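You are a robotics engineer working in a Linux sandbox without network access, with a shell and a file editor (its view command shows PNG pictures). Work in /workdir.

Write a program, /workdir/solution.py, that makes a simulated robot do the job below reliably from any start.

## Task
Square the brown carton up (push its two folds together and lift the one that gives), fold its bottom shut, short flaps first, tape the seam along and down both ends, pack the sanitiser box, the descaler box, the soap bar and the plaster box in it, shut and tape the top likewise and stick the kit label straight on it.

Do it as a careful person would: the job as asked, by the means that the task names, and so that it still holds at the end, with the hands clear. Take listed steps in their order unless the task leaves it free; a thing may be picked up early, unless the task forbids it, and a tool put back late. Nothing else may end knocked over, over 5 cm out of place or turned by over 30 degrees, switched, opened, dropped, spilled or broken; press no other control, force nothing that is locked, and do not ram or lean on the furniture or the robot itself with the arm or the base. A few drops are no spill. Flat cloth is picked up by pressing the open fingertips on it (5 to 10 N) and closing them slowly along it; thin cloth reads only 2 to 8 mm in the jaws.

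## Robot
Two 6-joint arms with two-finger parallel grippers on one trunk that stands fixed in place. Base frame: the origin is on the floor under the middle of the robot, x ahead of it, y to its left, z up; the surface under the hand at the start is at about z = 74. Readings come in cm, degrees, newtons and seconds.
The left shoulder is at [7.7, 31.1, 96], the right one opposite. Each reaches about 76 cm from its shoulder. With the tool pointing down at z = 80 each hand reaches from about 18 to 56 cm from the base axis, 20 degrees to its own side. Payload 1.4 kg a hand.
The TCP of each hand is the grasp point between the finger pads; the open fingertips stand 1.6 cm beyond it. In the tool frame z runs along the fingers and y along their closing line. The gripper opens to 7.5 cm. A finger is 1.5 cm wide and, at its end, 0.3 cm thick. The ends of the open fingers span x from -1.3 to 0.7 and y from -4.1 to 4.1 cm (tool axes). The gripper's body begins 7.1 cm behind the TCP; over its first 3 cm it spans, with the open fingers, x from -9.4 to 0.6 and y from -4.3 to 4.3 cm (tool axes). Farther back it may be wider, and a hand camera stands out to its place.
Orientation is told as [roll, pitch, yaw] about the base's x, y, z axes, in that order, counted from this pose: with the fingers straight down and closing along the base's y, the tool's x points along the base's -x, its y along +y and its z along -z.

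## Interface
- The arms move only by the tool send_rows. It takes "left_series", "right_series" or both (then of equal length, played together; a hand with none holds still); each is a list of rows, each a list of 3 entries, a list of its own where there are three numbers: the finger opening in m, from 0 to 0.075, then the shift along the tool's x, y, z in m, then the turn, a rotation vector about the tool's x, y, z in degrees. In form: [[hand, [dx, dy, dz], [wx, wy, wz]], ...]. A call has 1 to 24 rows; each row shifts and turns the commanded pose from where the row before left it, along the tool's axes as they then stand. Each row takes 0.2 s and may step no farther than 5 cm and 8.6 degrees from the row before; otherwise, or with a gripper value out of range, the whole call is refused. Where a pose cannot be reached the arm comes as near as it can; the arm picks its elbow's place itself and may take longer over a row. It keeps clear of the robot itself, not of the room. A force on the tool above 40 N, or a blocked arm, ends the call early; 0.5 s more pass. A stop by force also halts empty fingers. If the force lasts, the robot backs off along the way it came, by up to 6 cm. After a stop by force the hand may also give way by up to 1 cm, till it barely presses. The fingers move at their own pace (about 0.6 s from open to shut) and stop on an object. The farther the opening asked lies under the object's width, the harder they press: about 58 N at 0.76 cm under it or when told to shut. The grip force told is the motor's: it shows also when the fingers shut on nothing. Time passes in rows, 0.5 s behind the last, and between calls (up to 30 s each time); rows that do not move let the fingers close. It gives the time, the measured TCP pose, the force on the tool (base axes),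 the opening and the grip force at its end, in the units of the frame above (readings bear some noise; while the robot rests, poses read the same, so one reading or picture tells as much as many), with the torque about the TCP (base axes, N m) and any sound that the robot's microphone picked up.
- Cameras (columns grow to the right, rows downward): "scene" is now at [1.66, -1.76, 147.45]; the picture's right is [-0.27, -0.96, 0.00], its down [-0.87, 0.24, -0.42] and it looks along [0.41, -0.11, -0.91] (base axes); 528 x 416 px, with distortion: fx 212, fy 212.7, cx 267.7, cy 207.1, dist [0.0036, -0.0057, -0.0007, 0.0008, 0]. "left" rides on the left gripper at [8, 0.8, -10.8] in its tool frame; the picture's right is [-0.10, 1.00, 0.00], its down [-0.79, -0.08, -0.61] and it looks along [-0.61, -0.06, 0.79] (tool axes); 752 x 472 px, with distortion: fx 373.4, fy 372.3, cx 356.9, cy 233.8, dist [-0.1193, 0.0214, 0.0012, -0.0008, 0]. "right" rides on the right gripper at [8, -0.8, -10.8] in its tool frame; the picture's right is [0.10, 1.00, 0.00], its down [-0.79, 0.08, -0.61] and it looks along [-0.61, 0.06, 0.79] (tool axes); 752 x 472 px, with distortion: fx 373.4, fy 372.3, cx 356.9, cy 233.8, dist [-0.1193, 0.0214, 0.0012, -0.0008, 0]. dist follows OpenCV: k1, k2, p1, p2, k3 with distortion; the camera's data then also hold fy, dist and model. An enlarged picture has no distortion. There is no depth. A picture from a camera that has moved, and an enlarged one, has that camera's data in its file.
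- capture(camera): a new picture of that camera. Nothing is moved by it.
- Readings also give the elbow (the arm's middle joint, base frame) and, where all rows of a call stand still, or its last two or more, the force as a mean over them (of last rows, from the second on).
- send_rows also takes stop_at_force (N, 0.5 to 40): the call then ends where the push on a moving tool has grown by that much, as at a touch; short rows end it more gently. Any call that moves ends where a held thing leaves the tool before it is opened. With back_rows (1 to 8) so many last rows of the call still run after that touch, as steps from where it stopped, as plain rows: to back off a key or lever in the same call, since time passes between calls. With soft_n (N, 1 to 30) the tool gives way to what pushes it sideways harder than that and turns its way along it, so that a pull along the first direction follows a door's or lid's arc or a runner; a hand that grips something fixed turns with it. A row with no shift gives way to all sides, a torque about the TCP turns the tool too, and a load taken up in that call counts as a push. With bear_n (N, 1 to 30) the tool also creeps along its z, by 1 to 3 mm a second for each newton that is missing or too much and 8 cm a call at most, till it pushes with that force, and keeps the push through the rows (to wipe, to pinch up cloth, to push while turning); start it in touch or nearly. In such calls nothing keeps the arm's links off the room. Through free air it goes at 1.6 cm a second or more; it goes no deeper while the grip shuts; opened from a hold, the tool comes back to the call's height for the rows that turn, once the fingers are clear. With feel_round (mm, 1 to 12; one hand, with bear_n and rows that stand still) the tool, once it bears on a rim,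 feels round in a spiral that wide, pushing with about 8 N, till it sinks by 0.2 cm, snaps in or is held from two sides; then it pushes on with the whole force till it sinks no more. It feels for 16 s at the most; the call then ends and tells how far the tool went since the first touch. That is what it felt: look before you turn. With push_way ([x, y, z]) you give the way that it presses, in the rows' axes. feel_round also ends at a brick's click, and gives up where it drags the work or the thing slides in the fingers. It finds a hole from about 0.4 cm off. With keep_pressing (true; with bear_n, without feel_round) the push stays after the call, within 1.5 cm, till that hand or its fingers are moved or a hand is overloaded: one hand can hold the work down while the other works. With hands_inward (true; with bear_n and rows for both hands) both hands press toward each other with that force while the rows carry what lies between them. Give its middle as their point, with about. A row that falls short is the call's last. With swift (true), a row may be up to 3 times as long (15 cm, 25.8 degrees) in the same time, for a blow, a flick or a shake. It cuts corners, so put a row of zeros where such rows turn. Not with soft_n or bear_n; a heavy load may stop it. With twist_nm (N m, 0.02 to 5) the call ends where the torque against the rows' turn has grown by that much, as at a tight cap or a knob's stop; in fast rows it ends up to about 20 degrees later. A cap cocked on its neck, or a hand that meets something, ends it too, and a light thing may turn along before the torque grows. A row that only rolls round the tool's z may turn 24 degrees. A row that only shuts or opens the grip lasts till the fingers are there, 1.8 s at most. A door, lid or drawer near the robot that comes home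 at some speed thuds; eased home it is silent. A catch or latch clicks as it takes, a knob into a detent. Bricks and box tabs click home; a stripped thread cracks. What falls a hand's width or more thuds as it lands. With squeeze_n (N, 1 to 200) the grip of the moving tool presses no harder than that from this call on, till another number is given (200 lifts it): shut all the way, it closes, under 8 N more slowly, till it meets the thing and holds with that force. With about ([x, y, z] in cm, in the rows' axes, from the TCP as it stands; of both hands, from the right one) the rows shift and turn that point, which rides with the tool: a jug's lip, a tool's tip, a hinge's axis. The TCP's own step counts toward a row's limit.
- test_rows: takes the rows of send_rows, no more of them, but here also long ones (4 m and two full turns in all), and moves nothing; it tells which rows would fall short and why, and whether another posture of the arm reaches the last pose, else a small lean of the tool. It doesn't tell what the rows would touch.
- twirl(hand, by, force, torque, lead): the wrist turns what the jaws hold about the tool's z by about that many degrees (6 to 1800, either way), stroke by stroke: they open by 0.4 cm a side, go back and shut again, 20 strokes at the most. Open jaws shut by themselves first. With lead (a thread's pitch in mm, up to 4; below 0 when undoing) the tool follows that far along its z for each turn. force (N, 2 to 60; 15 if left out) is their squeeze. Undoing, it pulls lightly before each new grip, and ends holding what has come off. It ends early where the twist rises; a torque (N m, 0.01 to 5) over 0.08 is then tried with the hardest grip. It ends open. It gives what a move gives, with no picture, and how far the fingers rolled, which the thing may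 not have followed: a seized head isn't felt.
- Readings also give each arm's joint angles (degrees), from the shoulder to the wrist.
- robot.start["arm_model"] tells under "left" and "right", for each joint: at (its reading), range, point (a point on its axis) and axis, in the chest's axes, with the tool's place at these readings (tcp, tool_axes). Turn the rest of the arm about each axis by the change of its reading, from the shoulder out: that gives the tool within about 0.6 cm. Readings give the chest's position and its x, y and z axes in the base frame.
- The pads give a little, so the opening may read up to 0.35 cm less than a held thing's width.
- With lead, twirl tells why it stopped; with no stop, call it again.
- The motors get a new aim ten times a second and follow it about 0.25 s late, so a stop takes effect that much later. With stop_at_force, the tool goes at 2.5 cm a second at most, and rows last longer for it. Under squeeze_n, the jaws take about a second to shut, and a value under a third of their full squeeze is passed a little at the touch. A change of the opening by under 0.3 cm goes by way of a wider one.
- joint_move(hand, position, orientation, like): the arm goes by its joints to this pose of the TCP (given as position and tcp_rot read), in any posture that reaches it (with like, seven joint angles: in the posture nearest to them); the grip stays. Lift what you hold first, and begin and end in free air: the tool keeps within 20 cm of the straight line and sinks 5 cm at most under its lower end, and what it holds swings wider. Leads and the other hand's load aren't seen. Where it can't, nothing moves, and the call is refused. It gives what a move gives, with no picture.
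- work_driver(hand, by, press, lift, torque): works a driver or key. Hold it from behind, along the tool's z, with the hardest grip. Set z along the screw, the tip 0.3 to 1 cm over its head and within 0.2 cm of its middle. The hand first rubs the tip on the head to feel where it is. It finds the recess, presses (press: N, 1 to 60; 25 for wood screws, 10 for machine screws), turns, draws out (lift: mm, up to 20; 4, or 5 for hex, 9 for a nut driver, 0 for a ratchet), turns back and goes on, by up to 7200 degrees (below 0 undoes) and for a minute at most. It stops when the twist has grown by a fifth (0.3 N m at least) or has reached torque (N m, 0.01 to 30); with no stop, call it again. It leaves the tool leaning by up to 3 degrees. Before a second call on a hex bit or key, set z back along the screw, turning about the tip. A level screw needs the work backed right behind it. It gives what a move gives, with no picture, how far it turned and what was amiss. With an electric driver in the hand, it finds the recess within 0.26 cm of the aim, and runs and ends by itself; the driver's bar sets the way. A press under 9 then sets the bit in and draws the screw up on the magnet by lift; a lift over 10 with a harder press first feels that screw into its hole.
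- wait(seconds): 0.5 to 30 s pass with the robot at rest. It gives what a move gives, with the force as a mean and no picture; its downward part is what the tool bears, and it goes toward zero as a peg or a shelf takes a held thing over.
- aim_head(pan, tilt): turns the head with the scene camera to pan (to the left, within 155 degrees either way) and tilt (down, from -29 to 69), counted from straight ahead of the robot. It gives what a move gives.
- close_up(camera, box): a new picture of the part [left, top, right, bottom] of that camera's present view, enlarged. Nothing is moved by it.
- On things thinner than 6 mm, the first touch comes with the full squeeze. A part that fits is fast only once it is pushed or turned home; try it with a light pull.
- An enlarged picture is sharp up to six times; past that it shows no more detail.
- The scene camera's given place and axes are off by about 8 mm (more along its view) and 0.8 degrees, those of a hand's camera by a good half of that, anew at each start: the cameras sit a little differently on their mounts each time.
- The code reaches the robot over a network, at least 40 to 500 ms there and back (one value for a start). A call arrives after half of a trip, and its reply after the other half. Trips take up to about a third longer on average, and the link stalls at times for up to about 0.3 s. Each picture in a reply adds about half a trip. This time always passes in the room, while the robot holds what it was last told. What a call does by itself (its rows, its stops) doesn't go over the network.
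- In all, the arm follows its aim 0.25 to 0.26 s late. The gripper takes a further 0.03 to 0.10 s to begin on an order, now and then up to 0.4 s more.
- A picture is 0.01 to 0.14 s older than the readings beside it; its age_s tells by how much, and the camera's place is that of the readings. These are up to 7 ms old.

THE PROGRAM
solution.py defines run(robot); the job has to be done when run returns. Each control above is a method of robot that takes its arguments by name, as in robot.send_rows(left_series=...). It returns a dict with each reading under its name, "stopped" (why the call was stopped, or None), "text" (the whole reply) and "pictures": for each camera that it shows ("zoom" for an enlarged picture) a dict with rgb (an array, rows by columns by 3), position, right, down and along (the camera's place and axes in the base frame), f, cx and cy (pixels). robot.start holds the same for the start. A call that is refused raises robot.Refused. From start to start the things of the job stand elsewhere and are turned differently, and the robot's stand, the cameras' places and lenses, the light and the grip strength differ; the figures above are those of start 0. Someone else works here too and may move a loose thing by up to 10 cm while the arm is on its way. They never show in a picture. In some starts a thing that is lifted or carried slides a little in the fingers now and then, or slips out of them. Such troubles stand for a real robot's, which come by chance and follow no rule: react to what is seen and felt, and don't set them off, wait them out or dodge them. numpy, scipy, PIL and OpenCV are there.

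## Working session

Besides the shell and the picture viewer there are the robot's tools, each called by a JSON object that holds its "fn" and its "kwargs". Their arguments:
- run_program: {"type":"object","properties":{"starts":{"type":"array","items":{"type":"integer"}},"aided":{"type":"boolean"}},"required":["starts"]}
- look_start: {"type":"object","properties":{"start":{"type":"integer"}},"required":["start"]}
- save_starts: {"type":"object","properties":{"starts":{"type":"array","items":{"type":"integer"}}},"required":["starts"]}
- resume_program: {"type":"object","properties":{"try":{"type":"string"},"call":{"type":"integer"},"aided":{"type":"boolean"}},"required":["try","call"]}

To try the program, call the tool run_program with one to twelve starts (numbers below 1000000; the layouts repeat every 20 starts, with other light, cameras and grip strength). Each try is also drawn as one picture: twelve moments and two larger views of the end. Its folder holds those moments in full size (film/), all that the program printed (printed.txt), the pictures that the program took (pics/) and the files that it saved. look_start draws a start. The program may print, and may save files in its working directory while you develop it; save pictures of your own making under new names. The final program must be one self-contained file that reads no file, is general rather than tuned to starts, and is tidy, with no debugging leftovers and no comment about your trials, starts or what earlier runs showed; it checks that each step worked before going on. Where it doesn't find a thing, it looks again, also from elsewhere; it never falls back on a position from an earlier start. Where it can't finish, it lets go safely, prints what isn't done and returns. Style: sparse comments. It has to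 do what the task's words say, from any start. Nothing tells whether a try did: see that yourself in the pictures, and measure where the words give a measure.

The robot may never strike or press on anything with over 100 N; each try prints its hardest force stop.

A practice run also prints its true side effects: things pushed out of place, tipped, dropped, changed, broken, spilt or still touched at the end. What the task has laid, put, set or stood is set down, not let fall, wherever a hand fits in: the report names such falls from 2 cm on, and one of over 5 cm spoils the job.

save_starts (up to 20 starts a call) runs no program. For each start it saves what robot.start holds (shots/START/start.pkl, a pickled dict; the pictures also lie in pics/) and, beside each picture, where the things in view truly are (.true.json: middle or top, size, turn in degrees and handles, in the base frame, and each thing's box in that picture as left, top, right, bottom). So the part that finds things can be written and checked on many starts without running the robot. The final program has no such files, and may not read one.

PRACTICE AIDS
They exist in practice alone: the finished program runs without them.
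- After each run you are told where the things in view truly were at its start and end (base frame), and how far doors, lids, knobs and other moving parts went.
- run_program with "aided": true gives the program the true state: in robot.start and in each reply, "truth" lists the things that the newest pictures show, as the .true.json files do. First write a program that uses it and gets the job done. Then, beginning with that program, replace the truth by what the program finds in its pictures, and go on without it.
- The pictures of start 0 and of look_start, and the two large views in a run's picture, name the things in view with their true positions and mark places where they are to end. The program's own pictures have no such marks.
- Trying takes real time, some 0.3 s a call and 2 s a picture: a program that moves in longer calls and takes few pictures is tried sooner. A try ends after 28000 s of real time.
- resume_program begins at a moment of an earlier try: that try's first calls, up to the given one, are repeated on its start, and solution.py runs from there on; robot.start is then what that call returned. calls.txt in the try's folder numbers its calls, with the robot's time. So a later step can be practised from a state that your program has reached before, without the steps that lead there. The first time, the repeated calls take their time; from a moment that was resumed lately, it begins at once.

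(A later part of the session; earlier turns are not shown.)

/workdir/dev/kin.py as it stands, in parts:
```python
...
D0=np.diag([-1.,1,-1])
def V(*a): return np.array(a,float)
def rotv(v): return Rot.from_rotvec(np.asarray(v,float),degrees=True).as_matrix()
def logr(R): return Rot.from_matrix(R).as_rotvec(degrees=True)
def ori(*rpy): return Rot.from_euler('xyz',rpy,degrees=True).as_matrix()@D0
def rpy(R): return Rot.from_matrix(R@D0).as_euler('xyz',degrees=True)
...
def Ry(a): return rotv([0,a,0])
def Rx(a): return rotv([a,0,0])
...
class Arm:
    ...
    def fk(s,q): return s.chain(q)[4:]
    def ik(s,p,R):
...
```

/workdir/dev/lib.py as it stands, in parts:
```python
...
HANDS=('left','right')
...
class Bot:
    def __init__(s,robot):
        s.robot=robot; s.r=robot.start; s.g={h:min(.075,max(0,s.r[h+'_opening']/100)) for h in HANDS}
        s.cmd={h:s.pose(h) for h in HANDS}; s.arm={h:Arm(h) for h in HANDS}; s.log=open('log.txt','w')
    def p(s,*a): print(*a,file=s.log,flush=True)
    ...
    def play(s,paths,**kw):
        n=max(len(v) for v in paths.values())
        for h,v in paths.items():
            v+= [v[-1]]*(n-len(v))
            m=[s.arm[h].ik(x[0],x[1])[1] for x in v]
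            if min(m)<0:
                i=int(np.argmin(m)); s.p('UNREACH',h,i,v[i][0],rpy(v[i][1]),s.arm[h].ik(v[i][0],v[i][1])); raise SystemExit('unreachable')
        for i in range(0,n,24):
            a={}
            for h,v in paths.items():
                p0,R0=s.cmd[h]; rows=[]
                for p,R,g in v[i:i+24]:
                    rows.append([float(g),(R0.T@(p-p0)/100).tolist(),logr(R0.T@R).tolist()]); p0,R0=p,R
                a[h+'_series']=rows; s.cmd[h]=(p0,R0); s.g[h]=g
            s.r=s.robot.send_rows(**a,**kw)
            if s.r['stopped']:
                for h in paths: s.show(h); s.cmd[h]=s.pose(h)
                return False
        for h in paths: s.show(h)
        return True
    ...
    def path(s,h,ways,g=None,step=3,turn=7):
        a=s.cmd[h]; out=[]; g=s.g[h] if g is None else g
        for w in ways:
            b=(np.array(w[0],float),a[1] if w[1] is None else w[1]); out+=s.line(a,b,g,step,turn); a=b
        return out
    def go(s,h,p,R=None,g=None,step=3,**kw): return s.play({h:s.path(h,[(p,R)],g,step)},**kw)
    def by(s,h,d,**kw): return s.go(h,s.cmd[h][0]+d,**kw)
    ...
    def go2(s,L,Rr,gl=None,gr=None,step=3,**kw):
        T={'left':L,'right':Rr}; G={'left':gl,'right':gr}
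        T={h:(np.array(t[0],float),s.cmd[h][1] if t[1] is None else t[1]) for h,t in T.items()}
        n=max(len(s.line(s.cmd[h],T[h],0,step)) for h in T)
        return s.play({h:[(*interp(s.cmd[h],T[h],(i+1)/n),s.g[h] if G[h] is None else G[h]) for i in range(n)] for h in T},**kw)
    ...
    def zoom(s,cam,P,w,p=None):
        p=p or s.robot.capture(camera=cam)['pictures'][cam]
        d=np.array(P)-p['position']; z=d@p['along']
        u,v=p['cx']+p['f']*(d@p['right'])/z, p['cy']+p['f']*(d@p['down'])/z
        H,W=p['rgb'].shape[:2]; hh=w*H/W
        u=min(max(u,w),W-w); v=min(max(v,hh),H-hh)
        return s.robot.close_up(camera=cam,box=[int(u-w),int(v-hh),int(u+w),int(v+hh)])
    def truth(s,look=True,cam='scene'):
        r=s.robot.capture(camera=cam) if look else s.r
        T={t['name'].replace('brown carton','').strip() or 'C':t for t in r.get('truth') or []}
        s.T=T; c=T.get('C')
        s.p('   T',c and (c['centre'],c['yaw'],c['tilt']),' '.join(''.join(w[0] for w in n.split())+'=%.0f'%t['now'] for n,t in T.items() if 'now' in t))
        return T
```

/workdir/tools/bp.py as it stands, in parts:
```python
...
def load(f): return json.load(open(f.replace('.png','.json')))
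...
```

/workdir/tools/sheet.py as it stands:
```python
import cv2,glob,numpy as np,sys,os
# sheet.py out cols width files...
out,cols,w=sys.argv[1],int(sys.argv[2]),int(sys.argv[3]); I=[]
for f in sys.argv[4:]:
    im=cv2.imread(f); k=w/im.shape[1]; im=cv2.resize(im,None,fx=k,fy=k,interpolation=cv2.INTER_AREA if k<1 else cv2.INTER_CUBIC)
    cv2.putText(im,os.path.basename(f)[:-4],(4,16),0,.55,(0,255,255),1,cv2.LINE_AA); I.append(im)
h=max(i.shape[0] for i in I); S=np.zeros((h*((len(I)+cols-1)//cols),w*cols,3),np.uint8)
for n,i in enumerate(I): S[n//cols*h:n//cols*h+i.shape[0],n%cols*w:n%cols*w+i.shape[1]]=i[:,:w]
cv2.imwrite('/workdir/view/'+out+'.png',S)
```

```bash
cd /workdir; d=$(ls -d runs/*|tail -1); cat $d/log.txt; cp $d/film.png view/a.png; python3 -c "
import cv2;print(cv2.imread('view/a.png').shape)"; ls $d/film
```

```text
UNREACH right 16 [ 42. -44.  86.] [  0. -35.  90.] (array([ -28.92,   40.7 ,   78.76,   79.24,   59.87, -124.  ]), np.float64(-6.003269469471135))
(1000, 1280, 3)
00_0s.png
01_0s.png
02_0s.png
03_0s.png
04_0s.png
05_0s.png
06_0s.png
07_0s.png
08_0s.png
09_0s.png
10_0s.png
11_0s.png
```

View /workdir/view/a.png

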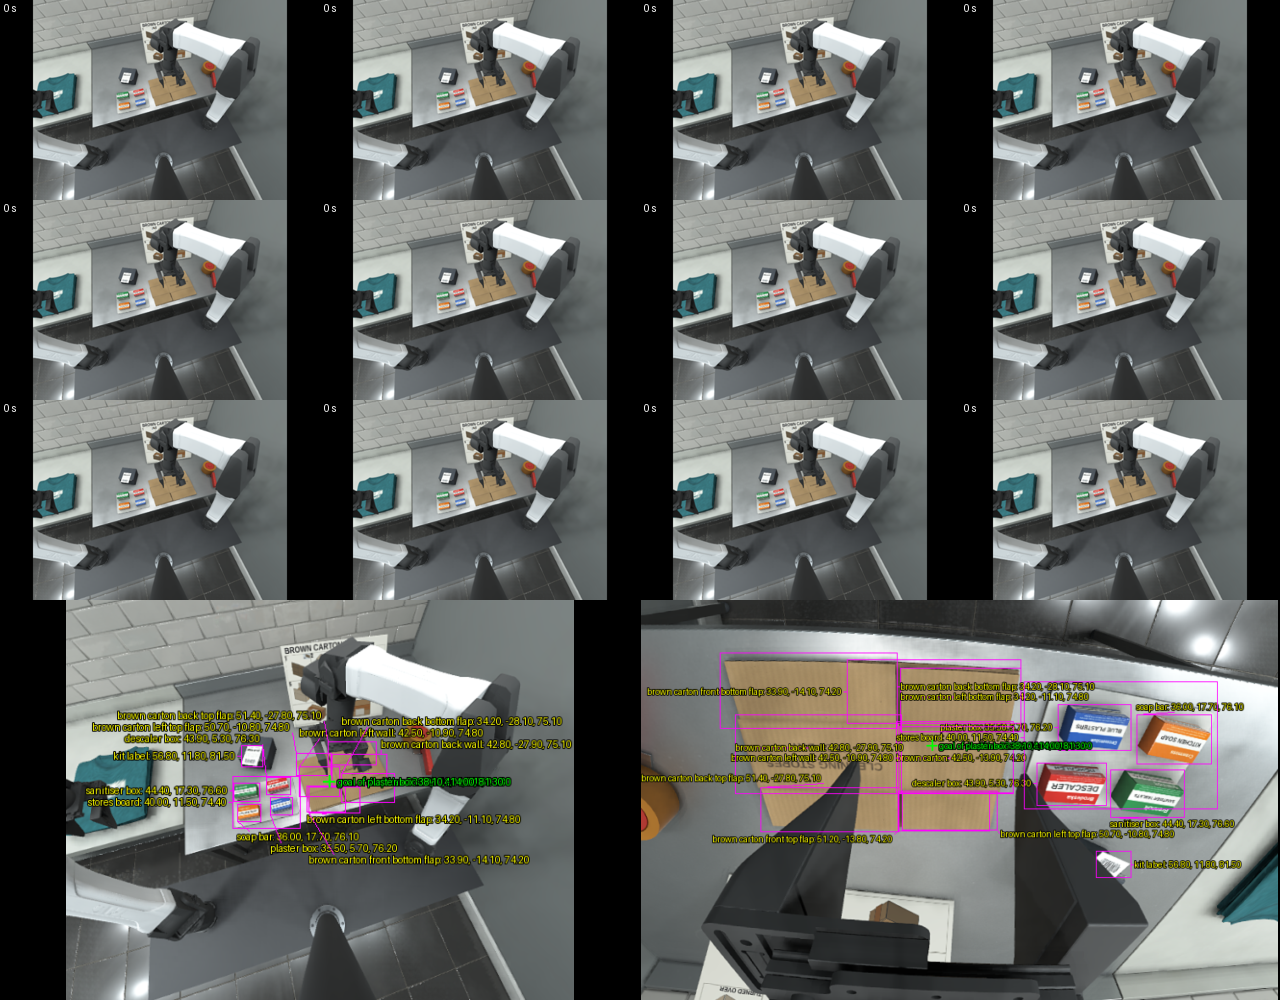

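```bash
cd /workdir; cat > tools/dry.py <<'E'
import sys,pickle,runpy,os,copy
sys.path.insert(0,'/workdir/dev')
from kin import *
class Mock:
    Refused=RuntimeError
    def __init__(s,st):
        s.start=st; s.r=dict(st); s.c={h:(V(*st[h+'_position']),ori(*st[h+'_tcp_rot'])) for h in('left','right')}
    def send_rows(s,left_series=None,right_series=None,**kw):
        s.r=dict(s.r)
        for h,rows in(('left',left_series),('right',right_series)):
            if not rows: continue
            p,R=s.c[h]
            for g,d,w in rows:
                assert np.linalg.norm(d)<=.05 and np.linalg.norm(w)<=8.6,(d,w)
                p=p+R@np.array(d)*100; R=R@rotv(w)
            s.c[h]=(p,R); s.r[h+'_position']=p.tolist(); s.r[h+'_tcp_rot']=rpy(R).tolist(); s.r[h+'_opening']=g*100
        s.r['stopped']=None
        return s.r
    def __getattr__(s,n): return lambda **k: s.r
a=sys.argv[1]
st=pickle.load(open(f'/workdir/shots/{a}/start.pkl' if a.isdigit() else a,'rb'))
os.makedirs('/tmp/dry',exist_ok=True); os.chdir('/tmp/dry')
try: runpy.run_path('/workdir/solution.py')['run'](Mock(st)); print('dry ok')
except SystemExit: print(''.join(open('log.txt').readlines()[-2:]))
E
cat > tools/last.sh <<'E'
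#!/bin/bash
# last.sh cols width pattern : print the log and make a sheet of the newest run
d=$(ls -d /workdir/runs/*|sort -V|tail -1); echo $d; cat $d/log.txt | cut -c1-220 | tail -n ${N:-60}
python3 /workdir/tools/sheet.py a ${1:-4} ${2:-400} $(ls $d/pics/*.png | tail -n +${S:-4} | grep -E "${3:-.}")
E
chmod +x tools/last.sh
cat > solution.py <<'E'
import sys
sys.path.insert(0,'/workdir/dev')
from lib import *
def run(robot):
    b=Bot(robot); L,R='left','right'
    RL=Rx(-35)@Ry(-10)@D0
    RR=Rx(35)@Ry(-10)@D0
    b.go2(([38,10,92],RL),([42,-44,86],RR),0,0)
    b.go2(([42.5,-1.5,81],RL),([43,-41,80],RR))
    Z=lambda: b.zoom('scene',[42,-20,80],100)
    b.go2(([42.5,-1.5,74.2],RL),([43,-41,74.2],RR),step=1)
    b.truth(False);Z()
    b.go2(([42.5,-3,74.2],RL),([43,-38.5,74.2],RR),step=1)
    b.truth(False)
    b.go2(([42.5,-3.5,74.2],RL),([43,-37.5,74.2],RR),step=1)
    Z();b.truth(False)
    c=V(43,-24,74.3)
    for a in (8,16,30,45,60,75,90,100):
        t=np.radians(a)
        b.go(R,c+V(0,-np.cos(t),np.sin(t))*13.3,step=1)
        if a in(16,45,90,100): Z()
        b.truth(False)
    b.by(R,V(0,-6,3)); Z();b.truth()
E
python3 tools/dry.py 0
```

```text
dry ok
```

{"fn": "run_program", "kwargs": {"starts": [0], "aided": true}}

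```text
start 0: the program ran to its end; ended at 30 s after 29 calls; force stops 0; side effects: kit carton left is still touched; kit carton right is still touched; picture: runs/009_start0/film.png
truly, at the start (base frame, cm): brown carton middle [42.5, -13.9, 74.2], turned -89.0 degrees; sanitiser box middle [44.4, 17.3, 76.6], turned -95.0 degrees; brown carton inside top [38.1, -14.0, 81.3], turned -89.0 degrees; descaler box middle [43.9, 5.3, 76.3], turned -90.0 degrees; soap bar middle [36.0, 17.7, 76.1], turned -95.0 degrees; plaster box middle [35.5, 5.7, 76.2], turned -90.0 degrees; kit label middle [56.8, 11.8, 81.5], turned -113.0 degrees; brown carton left bottom flap middle [34.2, -11.1, 74.8], turned to 0.0 degrees (shut 90.0, open 0.0); brown carton front bottom flap middle [33.9, -14.1, 74.2], turned to 0.0 degrees (shut 90.0, open 0.0); brown carton left wall middle [42.5, -10.9, 74.8], turned to 2.0 degrees (shut 90.0, open 0.0); brown carton back bottom flap middle [34.2, -28.1, 75.1], turned to 0.0 degrees (shut 90.0, open 0.0); brown carton back wall middle [42.8, -27.9, 75.1], turned to 178.0 degrees (shut 90.0, open 0.0); brown carton left top flap middle [50.7, -10.8, 74.8], turned to 0.0 degrees (shut 90.0, open 0.0); brown carton front top flap middle [51.2, -13.8, 74.2], turned to 0.0 degrees (shut 90.0, open 0.0); brown carton back top flap middle [51.4, -27.8, 75.1], turned to 0.0 degrees (shut 90.0, open 0.0); stores board middle [40.0, 11.5, 74.4], turned -93.0 degrees
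truly, at the end (base frame, cm): sanitiser box middle [44.4, 17.3, 76.6], turned -95.0 degrees; brown carton inside top [38.5, -9.4, 85.2], turned -83.0 degrees; descaler box middle [43.9, 5.4, 76.3], turned -90.0 degrees; soap bar middle [36.0, 17.7, 76.1], turned -95.0 degrees; plaster box middle [35.5, 5.7, 76.2], turned -90.0 degrees; kit label middle [56.8, 11.8, 81.5], turned -113.0 degrees; brown carton left wall middle [42.9, -9.3, 78.0], turned to 2.0 degrees (shut 90.0, open 0.0); brown carton right wall middle [45.1, -27.0, 87.2], turned to 2.0 degrees (shut 90.0, open 0.0); brown carton left top flap middle [51.1, -8.3, 78.0], turned to 0.0 degrees (shut 90.0, open 0.0); brown carton back wall middle [44.8, -24.1, 86.3], turned to 178.0 degrees (shut 90.0, open 0.0); brown carton left bottom flap middle [34.8, -10.3, 78.0], turned to 0.0 degrees (shut 90.0, open 0.0); brown carton right bottom flap middle [37.0, -28.0, 87.2], turned to -0.0 degrees (shut 90.0, open 0.0); brown carton front top flap middle [51.9, -11.2, 78.9], turned to -0.0 degrees (shut 90.0, open 0.0); brown carton back top flap middle [53.3, -23.0, 86.3], turned to 0.0 degrees (shut 90.0, open 0.0); brown carton front bottom flap middle [34.7, -13.3, 78.9], turned to -0.0 degrees (shut 90.0, open 0.0); stores board middle [40.0, 11.5, 74.4], turned -93.0 degrees
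truly, parts that move: brown carton left bottom flap turns from 90 (shut) to 0 (open) degrees: 0 at the start, 0 to 0 on the way, 0 at the end; brown carton front bottom flap turns from 90 (shut) to 0 (open) degrees: 0 at the start, 0 to 0 on the way, -0 at the end; brown carton left wall turns from 90 (shut) to 0 (open) degrees: 2 at the start, 2 to 2 on the way, 2 at the end; brown carton back bottom flap turns from 90 (shut) to 0 (open) degrees: 0 at the start, 0 to 0 on the way, 0 at the end; brown carton back wall turns from 90 (shut) to 0 (open) degrees: 178 at the start, 178 to 178 on the way, 178 at the end; brown carton left top flap turns from 90 (shut) to 0 (open) degrees: 0 at the start, 0 to 0 on the way, 0 at the end; brown carton front top flap turns from 90 (shut) to 0 (open) degrees: 0 at the start, 0 to 0 on the way, -0 at the end; brown carton back top flap turns from 90 (shut) to 0 (open) degrees: 0 at the start, 0 to 0 on the way, 0 at the end
```

```bash
cd /workdir; tools/last.sh 4 400 zoom
```

```text
/workdir/runs/009_start0
L 3.6 cmd [38. 10. 92.] [-35.  -8.   6.] err [-0.09  0.55  0.66] [ 1.2 -0.9 -0.9] F [0.2, -0.4, 1.4] o 0.03  
R 3.6 cmd [ 42. -44.  86.] [35. -8. -6.] err [-0.01 -0.32  0.14] [-2.  -0.  -0.4] F [-1.8, 2.1, 0.1] o 0.01  
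L 5.6 cmd [42.5 -1.5 81. ] [-35.  -8.   6.] err [-0.82  0.45  0.05] [ 0.3  1.2 -1. ] F [-1.4, 1.3, -0.3] o 0.03  
R 5.6 cmd [ 43. -41.  80.] [35. -8. -6.] err [ 0.07 -0.55  0.93] [-1.5 -0.6  0.5] F [-0.8, 0.3, 1.6] o 0.01  
L 7.8 cmd [42.5 -1.5 74.2] [-35.  -8.   6.] err [ 0.31 -0.23  1.38] [-0.7 -0.5 -0.6] F [0.6, -0.5, 1.2] o 0.03  
R 7.8 cmd [ 43.  -41.   74.2] [35. -8. -6.] err [ 0.18 -0.62  0.96] [-1.5 -0.8  0.3] F [-0.3, -0.4, 0.6] o 0.01  
   T ([42.5, -13.9, 74.2], -89.0, 0) lw=2 ltf=0 lbf=0 bw=178 ftf=0 fbf=0 btf=0 bbf=0
L 10.1 cmd [42.5 -3.  74.2] [-35.  -8.   6.] err [0.08 0.63 0.98] [-0.7  0.  -0.4] F [-2.7, 3.3, 3.3] o 0.03  
R 10.1 cmd [ 43.  -38.5  74.2] [35. -8. -6.] err [ 0.46 -2.32  0.8 ] [-2.5 -1.4 -1.1] F [-0.3, -8.1, 7.3] o 0.01  
   T ([42.5, -13.9, 74.2], -89.0, 0) lw=2 ltf=0 lbf=0 bw=178 ftf=0 fbf=0 btf=0 bbf=0
L 11.1 cmd [42.5 -3.5 74.2] [-35.  -8.   6.] err [0.19 0.85 1.01] [-0.3 -0.1 -0.1] F [-3.8, 6.0, 6.1] o 0.03  
R 11.1 cmd [ 43.  -37.5  74.2] [35. -8. -6.] err [ 0.68 -2.48  0.8 ] [-3.  -1.7 -1.1] F [0.3, -6.0, 2.7] o 0.01  
   T ([42.5, -14.0, 74.2], -89.0, 0) lw=2 ltf=0 lbf=0 bw=178 ftf=0 fbf=0 btf=0 bbf=0
R 13.2 cmd [ 43.  -37.2  76.2] [35. -8. -6.] err [ 0.54 -1.65 -1.03] [-2.5 -1.2 -0.3] F [2.7, -4.4, -0.9] o 0.01  
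   T ([42.5, -14.0, 74.2], -89.0, 0) lw=2 bw=178 ltf=0 lbf=0 btf=0 ftf=0 fbf=0 bbf=0
R 14.4 cmd [ 43.  -36.8  78. ] [35. -8. -6.] err [ 0.72 -1.94 -1.15] [-3.1 -2.1 -0.1] F [2.2, -4.7, -0.8] o 0.01  
   T ([42.6, -14.0, 74.7], -89.0, 3) lw=2 bw=178 ltf=0 lbf=0 btf=0 ftf=0 fbf=0 bbf=0
R 16.9 cmd [ 43.  -35.5  81. ] [35. -8. -6.] err [ 1.09 -2.74 -1.17] [-4.7 -3.3 -0.2] F [2.2, -6.7, -0.8] o 0.01  
   T ([42.7, -13.9, 75.5], -88.0, 8) lw=2 bw=178 ltf=0 lbf=0 btf=0 ftf=0 fbf=0 bbf=0
R 18.5 cmd [ 43.  -33.4  83.7] [35. -8. -6.] err [ 1.86 -4.06 -0.82] [-7.1 -5.3 -0.8] F [3.8, -9.3, 2.0] o 0.01  
   T ([42.9, -13.7, 76.4], -87.0, 13) lw=2 ltf=0 bw=178 lbf=0 btf=0 ftf=0 fbf=0 bbf=0
R 21.1 cmd [ 43.  -30.6  85.8] [35. -8. -6.] err [ 2.64 -5.88 -0.53] [-10.4  -7.2  -1.9] F [1.7, -12.7, 2.8] o 0.01  
   T ([43.1, -13.6, 77.1], -85.0, 17) lw=2 ltf=0 bw=178 lbf=0 ftf=0 btf=0 fbf=0 bbf=0
R 22.7 cmd [ 43.  -27.4  87.1] [35. -8. -6.] err [ 4.58 -7.84  0.28] [-14.1 -12.   -3.6] F [4.3, -16.0, 4.7] o 0.01  
   T ([43.7, -13.4, 77.7], -81.0, 21) lw=2 ltf=0 bw=178 lbf=0 ftf=0 btf=0 fbf=0 bbf=0
R 24.3 cmd [ 43.  -24.   87.6] [35. -8. -6.] err [ 7.63 -9.45  1.89] [-16.9 -19.2  -6.1] F [5.6, -19.3, 7.8] o 0.01  
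   T ([44.7, -13.0, 78.3], -75.0, 24) lw=2 ltf=0 bw=178 lbf=0 ftf=0 btf=0 fbf=0 bbf=0
R 26.5 cmd [ 43.  -21.7  87.4] [35. -8. -6.] err [  9.38 -10.     3.08] [-17.3 -23.4  -7.8] F [6.5, -19.0, 8.8] o 0.01  
   T ([45.2, -12.2, 78.6], -71.0, 26) lw=2 ltf=0 bw=178 lbf=0 ftf=-0 btf=0 fbf=-0 bbf=0
R 28.8 cmd [ 43.  -27.7  90.4] [35. -8. -6.] err [ 3.96 -5.42  0.84] [-12.6 -11.2  -3.8] F [-0.7, -11.2, 5.5] o 0.01  
   T ([43.3, -12.2, 78.9], -83.0, 28) lw=2 ltf=0 bw=178 lbf=0 ftf=-0 btf=0 fbf=-0 bbf=0
```

View /workdir/view/a.png

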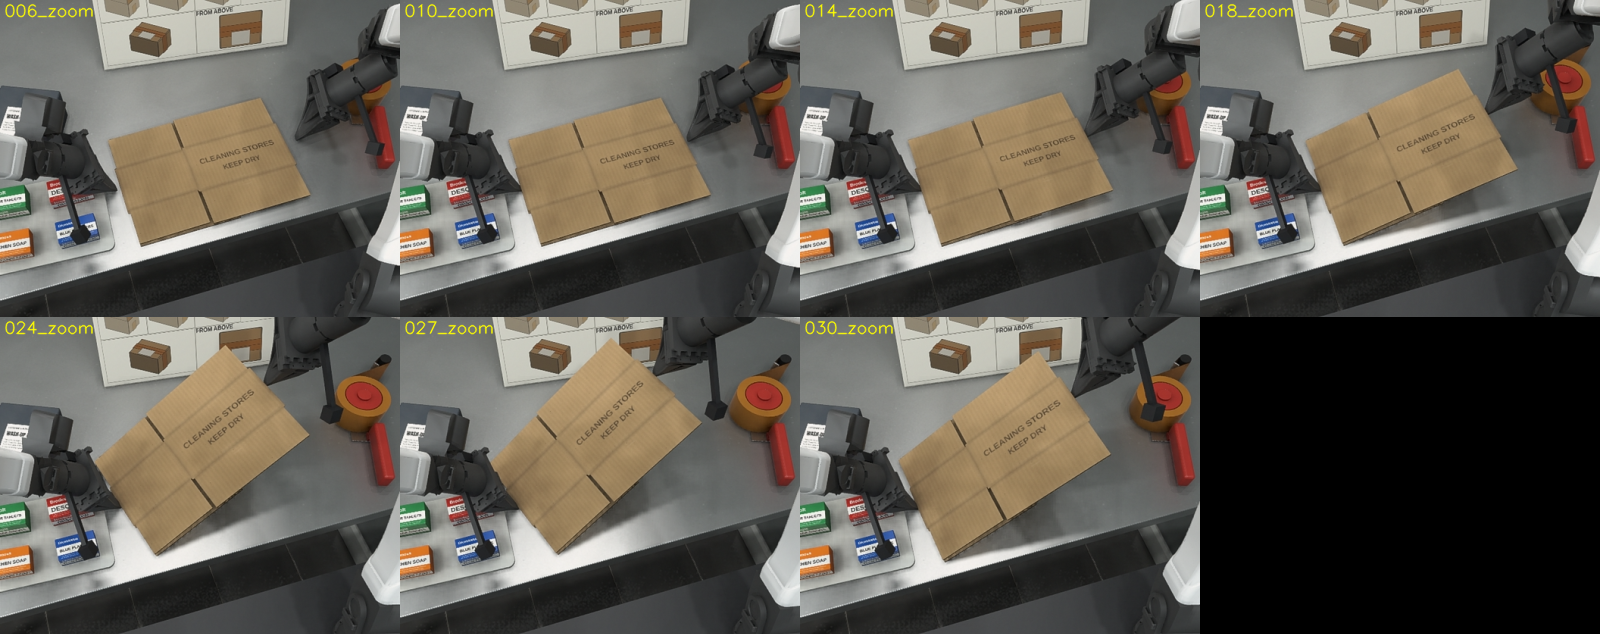

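```bash
cd /workdir; cat >> dev/kin.py <<'E'
KP=V(80,80,80,10,10,10)*100
def jac(A,q):
    p0,R0=A.fk(q); J=np.zeros((6,6))
    for i in range(6):
        d=q.copy(); d[i]+=.01; p,R=A.fk(d); J[:3,i]=(p-p0)/np.radians(.01); J[3:,i]=logr(R@R0.T)/.01
    return J
def loaded(A,p,R,F,M=(0,0,0)):
    q=A.ik(p,R)[0]; return A.fk(q+np.degrees(jac(A,q).T@np.r_[F,M]/KP))
E
cat > solution.py <<'E'
import sys
sys.path.insert(0,'/workdir/dev')
from lib import *
def run(robot):
    b=Bot(robot); L,R='left','right'
    Z=lambda: b.zoom('scene',[42,-20,80],100)
    b.go2(([38,10,92],Rx(-15)@Ry(-20)@D0),([42,-44,86],Ry(-10)@D0),0,0)
    first=1
    for ll,lr in ((12,12),(0,12),(0,25),(25,0),(0,0)):
        RL=Rx(-ll)@Ry(-22)@D0; RR=Rx(lr)@Ry(-10)@D0
        b.p('== lean',ll,lr)
        pl=V(42.3,-2.6,74.7); pr=V(42.8,-39.5,74.6)
        b.go2((pl+V(0,.5,4),RL),(pr+V(0,-.5,4),RR))
        if first: Z(); first=0
        b.go2((pl+V(0,.5,0),RL),(pr+V(0,-.5,0),RR),step=1)
        b.go2((pl,RL),(pr,RR),step=1)
        for F,dz in ((6,0),(14,0),(14,1),(22,1),(22,2)):
            b.go2(loaded(b.arm[L],pl,RL,V(0,-F,0)),loaded(b.arm[R],pr+V(0,0,dz),RR,V(0,F,0)),step=1)
            T=b.truth(False)
            if T['left wall']['now']>5: break
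        Z()
        if T['left wall']['now']>5: break
        b.go2((pl+V(0,.5,0),RL),(pr+V(0,-.5,0),RR),step=1)
E
python3 tools/dry.py 0 2>&1 | tail -3
```

```text
    if T['left wall']['now']>5: break
       ~^^^^^^^^^^^^^
KeyError: 'left wall'
```

{"fn": "run_program", "kwargs": {"starts": [0], "aided": true}}

```text
start 0: the program ran to its end; ended at 96 s after 58 calls; force stops 0; side effects: kit board was pushed out of place; kit carton left is still touched; picture: runs/010_start0/film.png
truly, at the start (base frame, cm): brown carton middle [42.5, -13.9, 74.2], turned -89.0 degrees; sanitiser box middle [44.4, 17.3, 76.6], turned -95.0 degrees; brown carton inside top [38.1, -14.0, 81.3], turned -89.0 degrees; descaler box middle [43.9, 5.3, 76.3], turned -90.0 degrees; soap bar middle [36.0, 17.7, 76.1], turned -95.0 degrees; plaster box middle [35.5, 5.7, 76.2], turned -90.0 degrees; kit label middle [56.8, 11.8, 81.5], turned -113.0 degrees; brown carton left bottom flap middle [34.2, -11.1, 74.8], turned to 0.0 degrees (shut 90.0, open 0.0); brown carton front bottom flap middle [33.9, -14.1, 74.2], turned to 0.0 degrees (shut 90.0, open 0.0); brown carton left wall middle [42.5, -10.9, 74.8], turned to 2.0 degrees (shut 90.0, open 0.0); brown carton back bottom flap middle [34.2, -28.1, 75.1], turned to 0.0 degrees (shut 90.0, open 0.0); brown carton back wall middle [42.8, -27.9, 75.1], turned to 178.0 degrees (shut 90.0, open 0.0); brown carton left top flap middle [50.7, -10.8, 74.8], turned to 0.0 degrees (shut 90.0, open 0.0); brown carton front top flap middle [51.2, -13.8, 74.2], turned to 0.0 degrees (shut 90.0, open 0.0); brown carton back top flap middle [51.4, -27.8, 75.1], turned to 0.0 degrees (shut 90.0, open 0.0); stores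 board middle [40.0, 11.5, 74.4], turned -93.0 degrees
truly, at the end (base frame, cm): sanitiser box middle [44.4, 22.4, 76.6], turned -97.0 degrees; brown carton inside top [39.3, -5.1, 81.3], turned -96.0 degrees; descaler box middle [43.4, 10.5, 76.3], turned -92.0 degrees; soap bar middle [36.1, 23.0, 76.1], turned -96.0 degrees; plaster box middle [35.2, 11.1, 76.2], turned -92.0 degrees; kit label middle [56.8, 11.8, 81.5], turned -113.0 degrees; brown carton left wall middle [44.0, -2.6, 74.8], turned to 2.0 degrees (shut 90.0, open 0.0); brown carton front bottom flap middle [35.1, -4.7, 74.2], turned to 0.0 degrees (shut 90.0, open 0.0); brown carton left bottom flap middle [35.8, -1.7, 74.8], turned to 0.0 degrees (shut 90.0, open 0.0); brown carton left top flap middle [52.2, -3.5, 74.8], turned to 0.0 degrees (shut 90.0, open 0.0); brown carton back wall middle [42.2, -19.5, 75.0], turned to 178.0 degrees (shut 90.0, open 0.0); brown carton right wall middle [41.9, -22.5, 74.4], turned to 2.0 degrees (shut 90.0, open 0.0); brown carton back bottom flap middle [33.6, -18.6, 75.0], turned to 0.0 degrees (shut 90.0, open 0.0); brown carton right top flap middle [50.1, -23.4, 74.4], turned to -0.0 degrees (shut 90.0, open 0.0); brown carton right bottom flap middle [33.7, -21.6, 74.4], turned to -0.0 degrees (shut 90.0, open 0.0); brown carton back top flap middle [50.8, -20.4, 75.0], turned to 0.1 degrees (shut 90.0, open 0.0)
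truly, parts that move: brown carton left bottom flap turns from 90 (shut) to 0 (open) degrees: 0 at the start, 0 to 0 on the way, 0 at the end; brown carton front bottom flap turns from 90 (shut) to 0 (open) degrees: 0 at the start, 0 to 0 on the way, 0 at the end; brown carton left wall turns from 90 (shut) to 0 (open) degrees: 2 at the start, 2 to 2 on the way, 2 at the end; brown carton back bottom flap turns from 90 (shut) to 0 (open) degrees: 0 at the start, 0 to 0 on the way, 0 at the end; brown carton back wall turns from 90 (shut) to 0 (open) degrees: 178 at the start, 178 to 178 on the way, 178 at the end; brown carton left top flap turns from 90 (shut) to 0 (open) degrees: 0 at the start, 0 to 0 on the way, 0 at the end; brown carton front top flap turns from 90 (shut) to 0 (open) degrees: 0 at the start, 0 to 0.1 on the way, 0.1 at the end; brown carton back top flap turns from 90 (shut) to 0 (open) degrees: 0 at the start, 0 to 0.1 on the way, 0.1 at the end
```

```bash
cd /workdir; N=200 tools/last.sh 4 400 zoom | grep -E "^   T|==|^R|UNRE" | sed 's/ltf.*//; s/cmd.*F/F/' | paste -s | sed 's/==/\n==/g'
```

```text
R 3.6 F [-1.7, 1.4, 0.1] o 0.01  	
== lean 12 12	R 5.8 F [-0.7, 0.2, 1.6] o 0.01  	R 8.3 F [-0.3, -0.3, 0.7] o 0.01  	R 9.3 F [1.1, -3.1, 5.4] o 0.01  	R 11.1 F [0.4, -6.8, 6.6] o 0.01  	   T ([42.6, -15.1, 74.2], -89.0, 0) lw=2 lbf=0 	R 13.4 F [0.0, -1.6, 1.0] o 0.01  	   T ([42.6, -9.6, 74.2], -92.0, 0) lw=2 fbf=0 ftf=0 lbf=0 	R 14.7 F [0.3, -2.2, 0.4] o 0.01  	   T ([42.5, -9.4, 74.2], -92.0, 0) lw=2 fbf=0 ftf=0 lbf=0 	R 17.0 F [0.6, -3.8, 0.1] o 0.01  	   T ([41.8, -6.0, 74.6], -94.0, 2) bw=178 btf=0 bbf=0 lw=2 ftf=0 fbf=0 	R 18.2 F [0.6, -2.8, -0.9] o 0.01  	   T ([41.7, -5.8, 74.7], -94.0, 3) bw=178 btf=0 bbf=0 lw=2 ftf=0 fbf=0 	R 23.4 F [-1.7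, 3.8, 3.1] o 0.01  	
== lean 0 12	R 24.6 F [0.2, 0.0, -0.7] o 0.01  	R 26.2 F [1.0, -0.4, 1.0] o 0.01  	R 27.2 F [1.6, -1.5, 2.7] o 0.01  	R 29.0 F [0.3, -5.3, 5.1] o 0.01  	   T ([42.0, -6.9, 74.2], -95.0, 0) lw=2 	R 31.4 F [-0.2, -0.1, 0.6] o 0.01  	   T ([42.0, -6.9, 74.2], -95.0, 0) lw=2 bw=178 ftf=0 	R 32.6 F [-0.9, -0.5, -0.7] o 0.01  	   T ([42.0, -6.9, 74.2], -95.0, 0) lw=2 bw=178 ftf=0 	R 34.8 F [1.0, -0.4, -0.2] o 0.01  	   T ([42.0, -6.9, 74.2], -95.0, 0) bw=178 btf=0 bbf=0 ftf=0 lw=2 fbf=0 	R 36.1 F [0.3, -0.2, -1.0] o 0.01  	   T ([42.0, -6.9, 74.2], -95.0, 0) bw=178 btf=0 bbf=0 ftf=0 lw=2 fbf=0 	R 41.4 F [-1.5, 2.1, 3.6] o 0.01  	
== lean 0 25	R 42.7 F [-1.9, 2.0, 0.4] o 0.01  	R 44.3 F [-0.2, 0.7, 0.4] o 0.01  	R 45.4 F [1.3, -0.1, 1.6] o 0.01  	R 47.2 F [-1.1, 0.4, 0.6] o 0.01  	   T ([43.0, -6.4, 74.2], -96.0, 0) lw=2 fbf=0 lbf=0 ftf=0 	R 49.6 F [-1.0, -0.1, 1.1] o 0.01  	   T ([43.0, -6.4, 74.2], -96.0, 0) bw=178 lw=2 ftf=0 fbf=0 btf=0 	R 50.9 F [0.1, -1.2, 0.4] o 0.01  	   T ([43.0, -6.4, 74.2], -96.0, 0) bw=178 lw=2 ftf=0 fbf=0 btf=0 	R 53.2 F [1.0, -0.1, 1.2] o 0.01  	   T ([43.0, -6.4, 74.2], -96.0, 0) bw=178 btf=0 bbf=0 lw=2 ftf=0 fbf=0 	R 54.4 F [0.5, 0.0, -0.8] o 0.01  	   T ([43.0, -6.4, 74.2], -96.0, 0) bw=178 btf=0 bbf=0 lw=2 ftf=0 fbf=0 	R 59.9 F [-2.0, 0.8, 0.7] o 0.01  	
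== lean 25 0	R 61.5 F [2.3, -1.1, -1.1] o 0.01  	R 63.1 F [-0.4, -0.8, 4.0] o 0.01  	R 64.2 F [-0.2, -1.6, 5.1] o 0.01  	R 66.0 F [1.5, -6.8, 7.3] o 0.01  	   T ([43.4, -5.9, 74.2], -95.0, 0) lw=2 lbf=0 fbf=0 	R 68.0 F [0.2, -0.7, 2.9] o 0.01  	   T ([43.4, -5.9, 74.2], -95.0, 0) lw=2 fbf=0 bw=178 lbf=0 ftf=0 	R 69.2 F [0.5, -0.7, 0.0] o 0.01  	   T ([43.4, -5.9, 74.2], -95.0, 0) lw=2 fbf=0 bw=178 lbf=0 ftf=0 	R 71.3 F [0.9, -3.1, 1.1] o 0.01  	   T ([43.4, -5.7, 74.2], -95.0, 0) bw=178 bbf=0 fbf=0 lw=2 btf=0 lbf=0 ftf=0 	R 72.5 F [1.5, -2.9, -2.0] o 0.01  	   T ([43.3, -5.6, 74.2], -96.0, 0) bw=178 bbf=0 fbf=0 lw=2 btf=0 lbf=0 ftf=0 	R 77.4 F [-2.3, 6.4, 8.5] o 0.01  	
== lean 0 0	R 79.1 F [0.4, -0.2, -1.2] o 0.01  	R 80.7 F [-0.6, 0.2, 2.7] o 0.01  	R 81.7 F [-0.2, 0.7, 5.0] o 0.01  	R 83.5 F [-0.5, -5.7, 7.1] o 0.01  	   T ([43.6, -6.8, 74.2], -97.0, 0) lw=2 fbf=0 lbf=0 	R 85.8 F [0.0, 0.3, 0.4] o 0.01  	   T ([43.6, -6.8, 74.2], -97.0, 0) bw=178 lw=2 fbf=0 ftf=0 lbf=0 	R 87.0 F [-0.4, -1.1, -0.9] o 0.01  	   T ([43.6, -6.8, 74.2], -97.0, 0) bw=178 lw=2 fbf=0 ftf=0 bbf=0 lbf=0 btf=0 	R 89.2 F [1.4, -2.0, 0.8] o 0.01  	   T ([43.6, -5.7, 74.2], -97.0, 0) bw=178 bbf=0 btf=0 lw=2 fbf=0 ftf=0 lbf=0 	R 90.4 F [1.7, -2.0, -1.5] o 0.01  	   T ([43.7, -5.6, 74.2], -96.0, 0) bw=178 bbf=0 btf=0 fbf=0 lw=2 ftf=0 lbf=0 	R 95.7 F [-2.5, 6.8, 6.8] o 0.01  
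```

View /workdir/view/a.png

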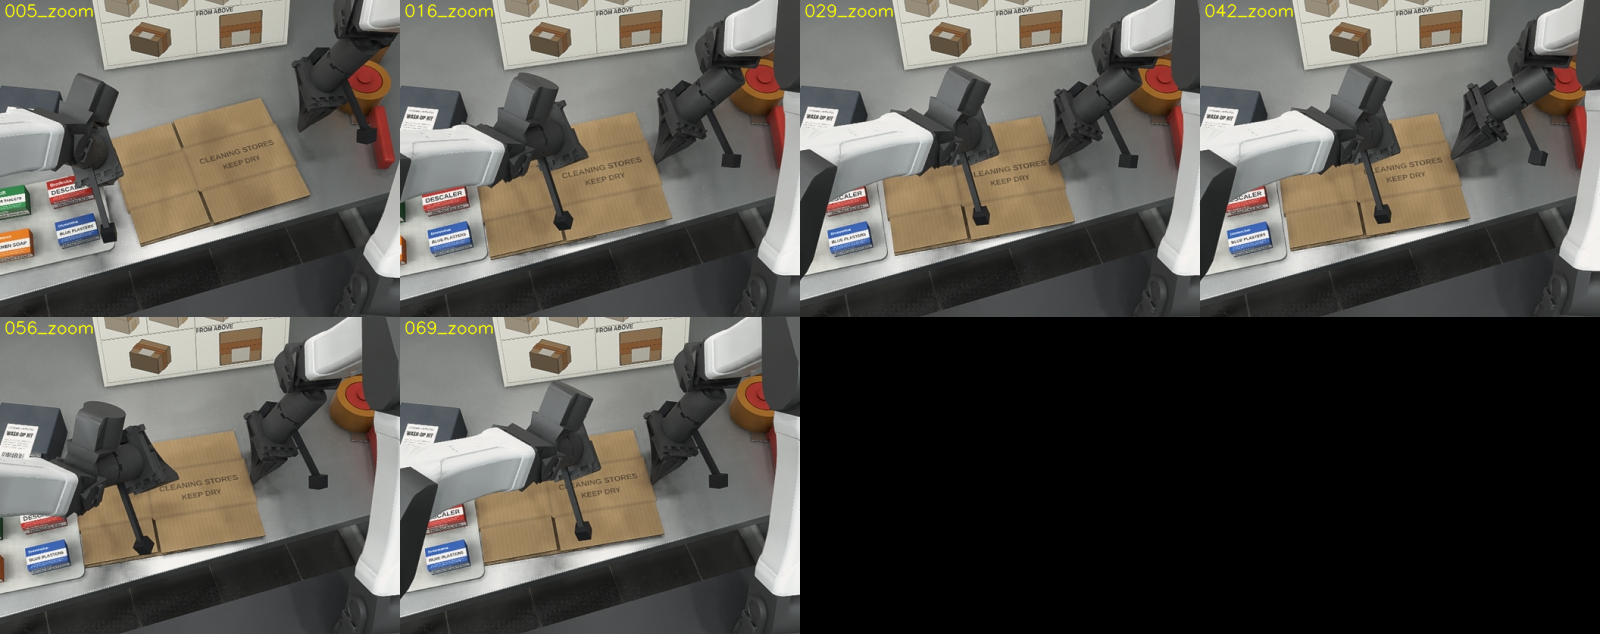

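```bash
cd /workdir; grep "^L" runs/010_start0/log.txt | head -7; cat > /tmp/t.py <<'E'
import sys,re; sys.path.insert(0,'/workdir/dev')
from kin import *
np.set_printoptions(precision=2,suppress=True,linewidth=170)
A=Arm('right')
for l in open('/workdir/runs/009_start0/log.txt'):
    if l[0]!='R': continue
    v=[np.array(x.replace(',',' ').split(),float) for x in re.findall(r'\[([^\]]*)\]',l)]
    p,R=v[0],Rx(35)@Ry(-10)@D0; pm=p+v[2]; Rm=rotv(v[3])@R
    qc=A.ik(p,R)[0]; qm=A.ik(pm,Rm)[0]; tau=jac(A,qm).T@np.r_[v[4],0,0,0]/100
    print(qm-qc,tau)
E
python3 /tmp/t.py
```

```text
L 3.6 cmd [38. 10. 92.] [-16. -19.   5.] err [-1.06  0.6  -0.26] [ 0.6  1.7 -1.3] F [-1.8, 0.8, -0.4] o 0.03  
L 5.8 cmd [42.3 -2.1 78.7] [-13. -21.   5.] err [-0.51  0.53  0.09] [ 0.4  1.1 -0.6] F [-1.3, 1.7, -0.5] o 0.03  
L 8.3 cmd [42.3 -2.1 74.7] [-13. -21.   5.] err [ 0.39 -0.23  1.11] [-0.6 -0.4 -0.3] F [1.2, -0.7, 0.4] o 0.03  
L 9.3 cmd [42.3 -2.6 74.7] [-13. -21.   5.] err [0.23 0.12 0.76] [-0.5 -0.3 -0.2] F [-0.4, 0.3, 0.5] o 0.03  
L 11.1 cmd [42.7 -6.6 76.7] [-22. -23.   6.] err [-0.25  0.96 -0.18] [1.7 0.4 0.3] F [-1.7, 1.7, 1.3] o 0.03  
L 13.4 cmd [ 42.8 -11.7  79.9] [-33. -25.   7.] err [-0.03  1.03 -0.68] [1.8 0.7 0.3] F [-1.0, 1.8, -0.7] o 0.03  
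L 14.7 cmd [ 42.8 -11.7  79.9] [-33. -25.   7.] err [-0.03  0.93 -0.67] [1.7 0.6 0.4] F [-1.5, 1.6, 0.6] o 0.03  
[ 0.13 -1.23  0.99 -1.39  1.57  0.99] [ 0.5   0.22  0.73  0.58 -0.1   0.08]
[-0.19 -1.32 -0.57  1.03  1.11 -0.66] [ 0.02 -0.45  0.02  0.29 -0.09  0.05]
[-0.26 -1.66 -0.02  0.57  1.   -0.52] [-0.18 -0.2  -0.06  0.06  0.03  0.  ]
[-2.09 -0.86 -1.81  0.9   1.7  -1.03] [-3.07 -3.37 -2.36 -0.35  0.5  -0.13]
[-2.09 -0.92 -1.98  0.67  2.05 -1.03] [-2.23 -1.59 -1.49 -0.5   0.56 -0.16]
[-1.17  1.48 -1.37 -1.72  1.84 -0.9 ] [-1.41 -0.58 -1.46 -0.99  0.47 -0.19]
[-1.35  1.34 -1.03 -2.7   2.05 -1.37] [-1.58 -0.47 -1.31 -0.91  0.55 -0.2 ]
[-1.85  0.99 -0.94 -3.83  3.11 -1.9 ] [-2.37 -0.47 -1.5  -1.08  0.84 -0.28]
[-2.75  0.38 -1.51 -4.92  4.75 -2.5 ] [-3.33 -1.65 -2.75 -1.53  0.97 -0.33]
[-4.1  -0.13 -2.2  -5.8   7.55 -3.44] [-4.92 -1.67 -2.53 -1.32  1.61 -0.47]
[-5.4  -1.08 -2.89 -8.74 10.39 -4.42] [-6.43 -2.59 -3.94 -2.09  2.05 -0.6 ]
[ -6.44  -2.06  -3.91 -13.26  12.91  -5.02] [-8.42 -3.92 -5.26 -2.65  2.59 -0.73]
[ -7.04  -2.72  -4.22 -15.73  13.99  -5.26] [-8.7  -4.4  -5.69 -2.84  2.63 -0.71]
[-2.81 -2.92 -1.01 -9.23  9.87 -1.03] [-4.61 -2.21 -2.07 -0.6   1.36 -0.37]
```

```bash
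cd /workdir; python3 - <<'E'
import re
s=open('dev/lib.py').read()
s=s.replace("s.log=open('log.txt','w')","s.log=open('log.txt','w'); s.rec=open('rec.jsonl','w')")
s=s.replace("""            if s.r['stopped']:
""","""            print(json.dumps({'cmd':{h:s.arm[h].ik(*s.cmd[h])[0].tolist() for h in HANDS},'path':{h:[s.arm[h].ik(x[0],x[1])[0].round(3).tolist() for x in v[i:i+24]] for h,v in paths.items()},**{k:v for k,v in s.r.items() if k not in('pictures','text','arm_model')}}),file=s.rec,flush=True)
            if s.r['stopped']:
""")
open('dev/lib.py','w').write(s)
E
cat > solution.py <<'E'
import sys
sys.path.insert(0,'/workdir/dev')
from lib import *
def run(robot):
    b=Bot(robot); L,R='left','right'
    Z=lambda: b.zoom('scene',[42,-20,80],100)
    b.go2(([38,10,92],Rx(-15)@Ry(-20)@D0),([42,-44,86],Ry(-10)@D0),0,0)
    Z()
    for ll,lr in ((12,12),(0,12),(0,25),(25,0),(0,0)):
        RL=Rx(-ll)@Ry(-22)@D0; RR=Rx(lr)@Ry(-10)@D0
        b.p('== lean',ll,lr)
        y=b.truth(False).get('C',{'centre':[0,-13.9]})['centre'][1]+13.9
        pl=V(42.3,-2.8+y,75.3); pr=V(42.8,-39.5+y,75.3)
        b.go2((pl+V(0,1,4),RL),(pr+V(0,-1,4),RR))
        b.go2(loaded(b.arm[L],pl+V(0,1,0),RL,V(0,0,-6)),loaded(b.arm[R],pr+V(0,-1,0),RR,V(0,0,-6)),step=1)
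        for F,fz in ((8,-6),(16,-6),(24,-6),(24,0),(24,3)):
            b.go2(loaded(b.arm[L],pl,RL,V(0,-F,-7)),loaded(b.arm[R],pr,RR,V(0,F,fz)),step=1)
            T=b.truth(False); th=T.get('left wall',{'now':2})['now']
            if th>5: break
        Z()
        if th>5: break
        b.go2((pl+V(0,.5,0),RL),(pr+V(0,-.5,0),RR),step=1)
E
python3 tools/dry.py 0 2>&1 | tail -3
```

```text
dry ok
```

{"fn": "run_program", "kwargs": {"starts": [0], "aided": true}}

```text
start 0: the program ran to its end; ended at 94 s after 53 calls; force stops 1, the hardest at 40 N; side effects: kit board was pushed out of place; kit carton left is still touched; picture: runs/011_start0/film.png
truly, at the start (base frame, cm): brown carton middle [42.5, -13.9, 74.2], turned -89.0 degrees; sanitiser box middle [44.4, 17.3, 76.6], turned -95.0 degrees; brown carton inside top [38.1, -14.0, 81.3], turned -89.0 degrees; descaler box middle [43.9, 5.3, 76.3], turned -90.0 degrees; soap bar middle [36.0, 17.7, 76.1], turned -95.0 degrees; plaster box middle [35.5, 5.7, 76.2], turned -90.0 degrees; kit label middle [56.8, 11.8, 81.5], turned -113.0 degrees; brown carton left bottom flap middle [34.2, -11.1, 74.8], turned to 0.0 degrees (shut 90.0, open 0.0); brown carton front bottom flap middle [33.9, -14.1, 74.2], turned to 0.0 degrees (shut 90.0, open 0.0); brown carton left wall middle [42.5, -10.9, 74.8], turned to 2.0 degrees (shut 90.0, open 0.0); brown carton back bottom flap middle [34.2, -28.1, 75.1], turned to 0.0 degrees (shut 90.0, open 0.0); brown carton back wall middle [42.8, -27.9, 75.1], turned to 178.0 degrees (shut 90.0, open 0.0); brown carton left top flap middle [50.7, -10.8, 74.8], turned to 0.0 degrees (shut 90.0, open 0.0); brown carton front top flap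 middle [51.2, -13.8, 74.2], turned to 0.0 degrees (shut 90.0, open 0.0); brown carton back top flap middle [51.4, -27.8, 75.1], turned to 0.0 degrees (shut 90.0, open 0.0); stores board middle [40.0, 11.5, 74.4], turned -93.0 degrees
truly, at the end (base frame, cm): sanitiser box middle [44.8, 22.9, 76.6], turned -96.0 degrees; brown carton inside top [37.6, -4.0, 81.3], turned -94.0 degrees; descaler box middle [44.0, 11.0, 76.3], turned -92.0 degrees; soap bar middle [36.4, 23.5, 76.1], turned -96.0 degrees; plaster box middle [35.7, 11.7, 76.2], turned -91.0 degrees; kit label middle [56.8, 11.8, 81.5], turned -113.0 degrees; brown carton left wall middle [42.3, -1.3, 74.8], turned to 2.0 degrees (shut 90.0, open 0.0); brown carton front bottom flap middle [33.5, -3.7, 74.2], turned to 0.1 degrees (shut 90.0, open 0.0); brown carton left top flap middle [50.5, -1.8, 74.8], turned to 0.0 degrees (shut 90.0, open 0.0); brown carton left bottom flap middle [34.1, -0.7, 74.8], turned to 0.0 degrees (shut 90.0, open 0.0); brown carton back wall middle [41.1, -18.2, 75.1], turned to 178.0 degrees (shut 90.0, open 0.0); brown carton right wall middle [40.9, -21.3, 74.4], turned to 2.0 degrees (shut 90.0, open 0.0); brown carton back top flap middle [49.8, -18.8, 75.0], turned to 0.0 degrees (shut 90.0, open 0.0); brown carton back bottom flap middle [32.5, -17.6, 75.1], turned to 0.0 degrees (shut 90.0, open 0.0); brown carton right top flap middle [49.2, -21.8, 74.4], turned to 0.0 degrees (shut 90.0, open 0.0); brown carton right bottom flap middle [32.7, -20.7, 74.4], turned to -0.0 degrees (shut 90.0, open 0.0)
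truly, parts that move: brown carton left bottom flap turns from 90 (shut) to 0 (open) degrees: 0 at the start, 0 to 0 on the way, 0 at the end; brown carton front bottom flap turns from 90 (shut) to 0 (open) degrees: 0 at the start, 0 to 0.1 on the way, 0.1 at the end; brown carton left wall turns from 90 (shut) to 0 (open) degrees: 2 at the start, 2 to 2 on the way, 2 at the end; brown carton back bottom flap turns from 90 (shut) to 0 (open) degrees: 0 at the start, 0 to 0 on the way, 0 at the end; brown carton back wall turns from 90 (shut) to 0 (open) degrees: 178 at the start, 178 to 178 on the way, 178 at the end; brown carton left top flap turns from 90 (shut) to 0 (open) degrees: 0 at the start, 0 to 0 on the way, 0 at the end; brown carton front top flap turns from 90 (shut) to 0 (open) degrees: 0 at the start, 0 to 0.1 on the way, 0.1 at the end; brown carton back top flap turns from 90 (shut) to 0 (open) degrees: 0 at the start, 0 to 0 on the way, 0 at the end
```

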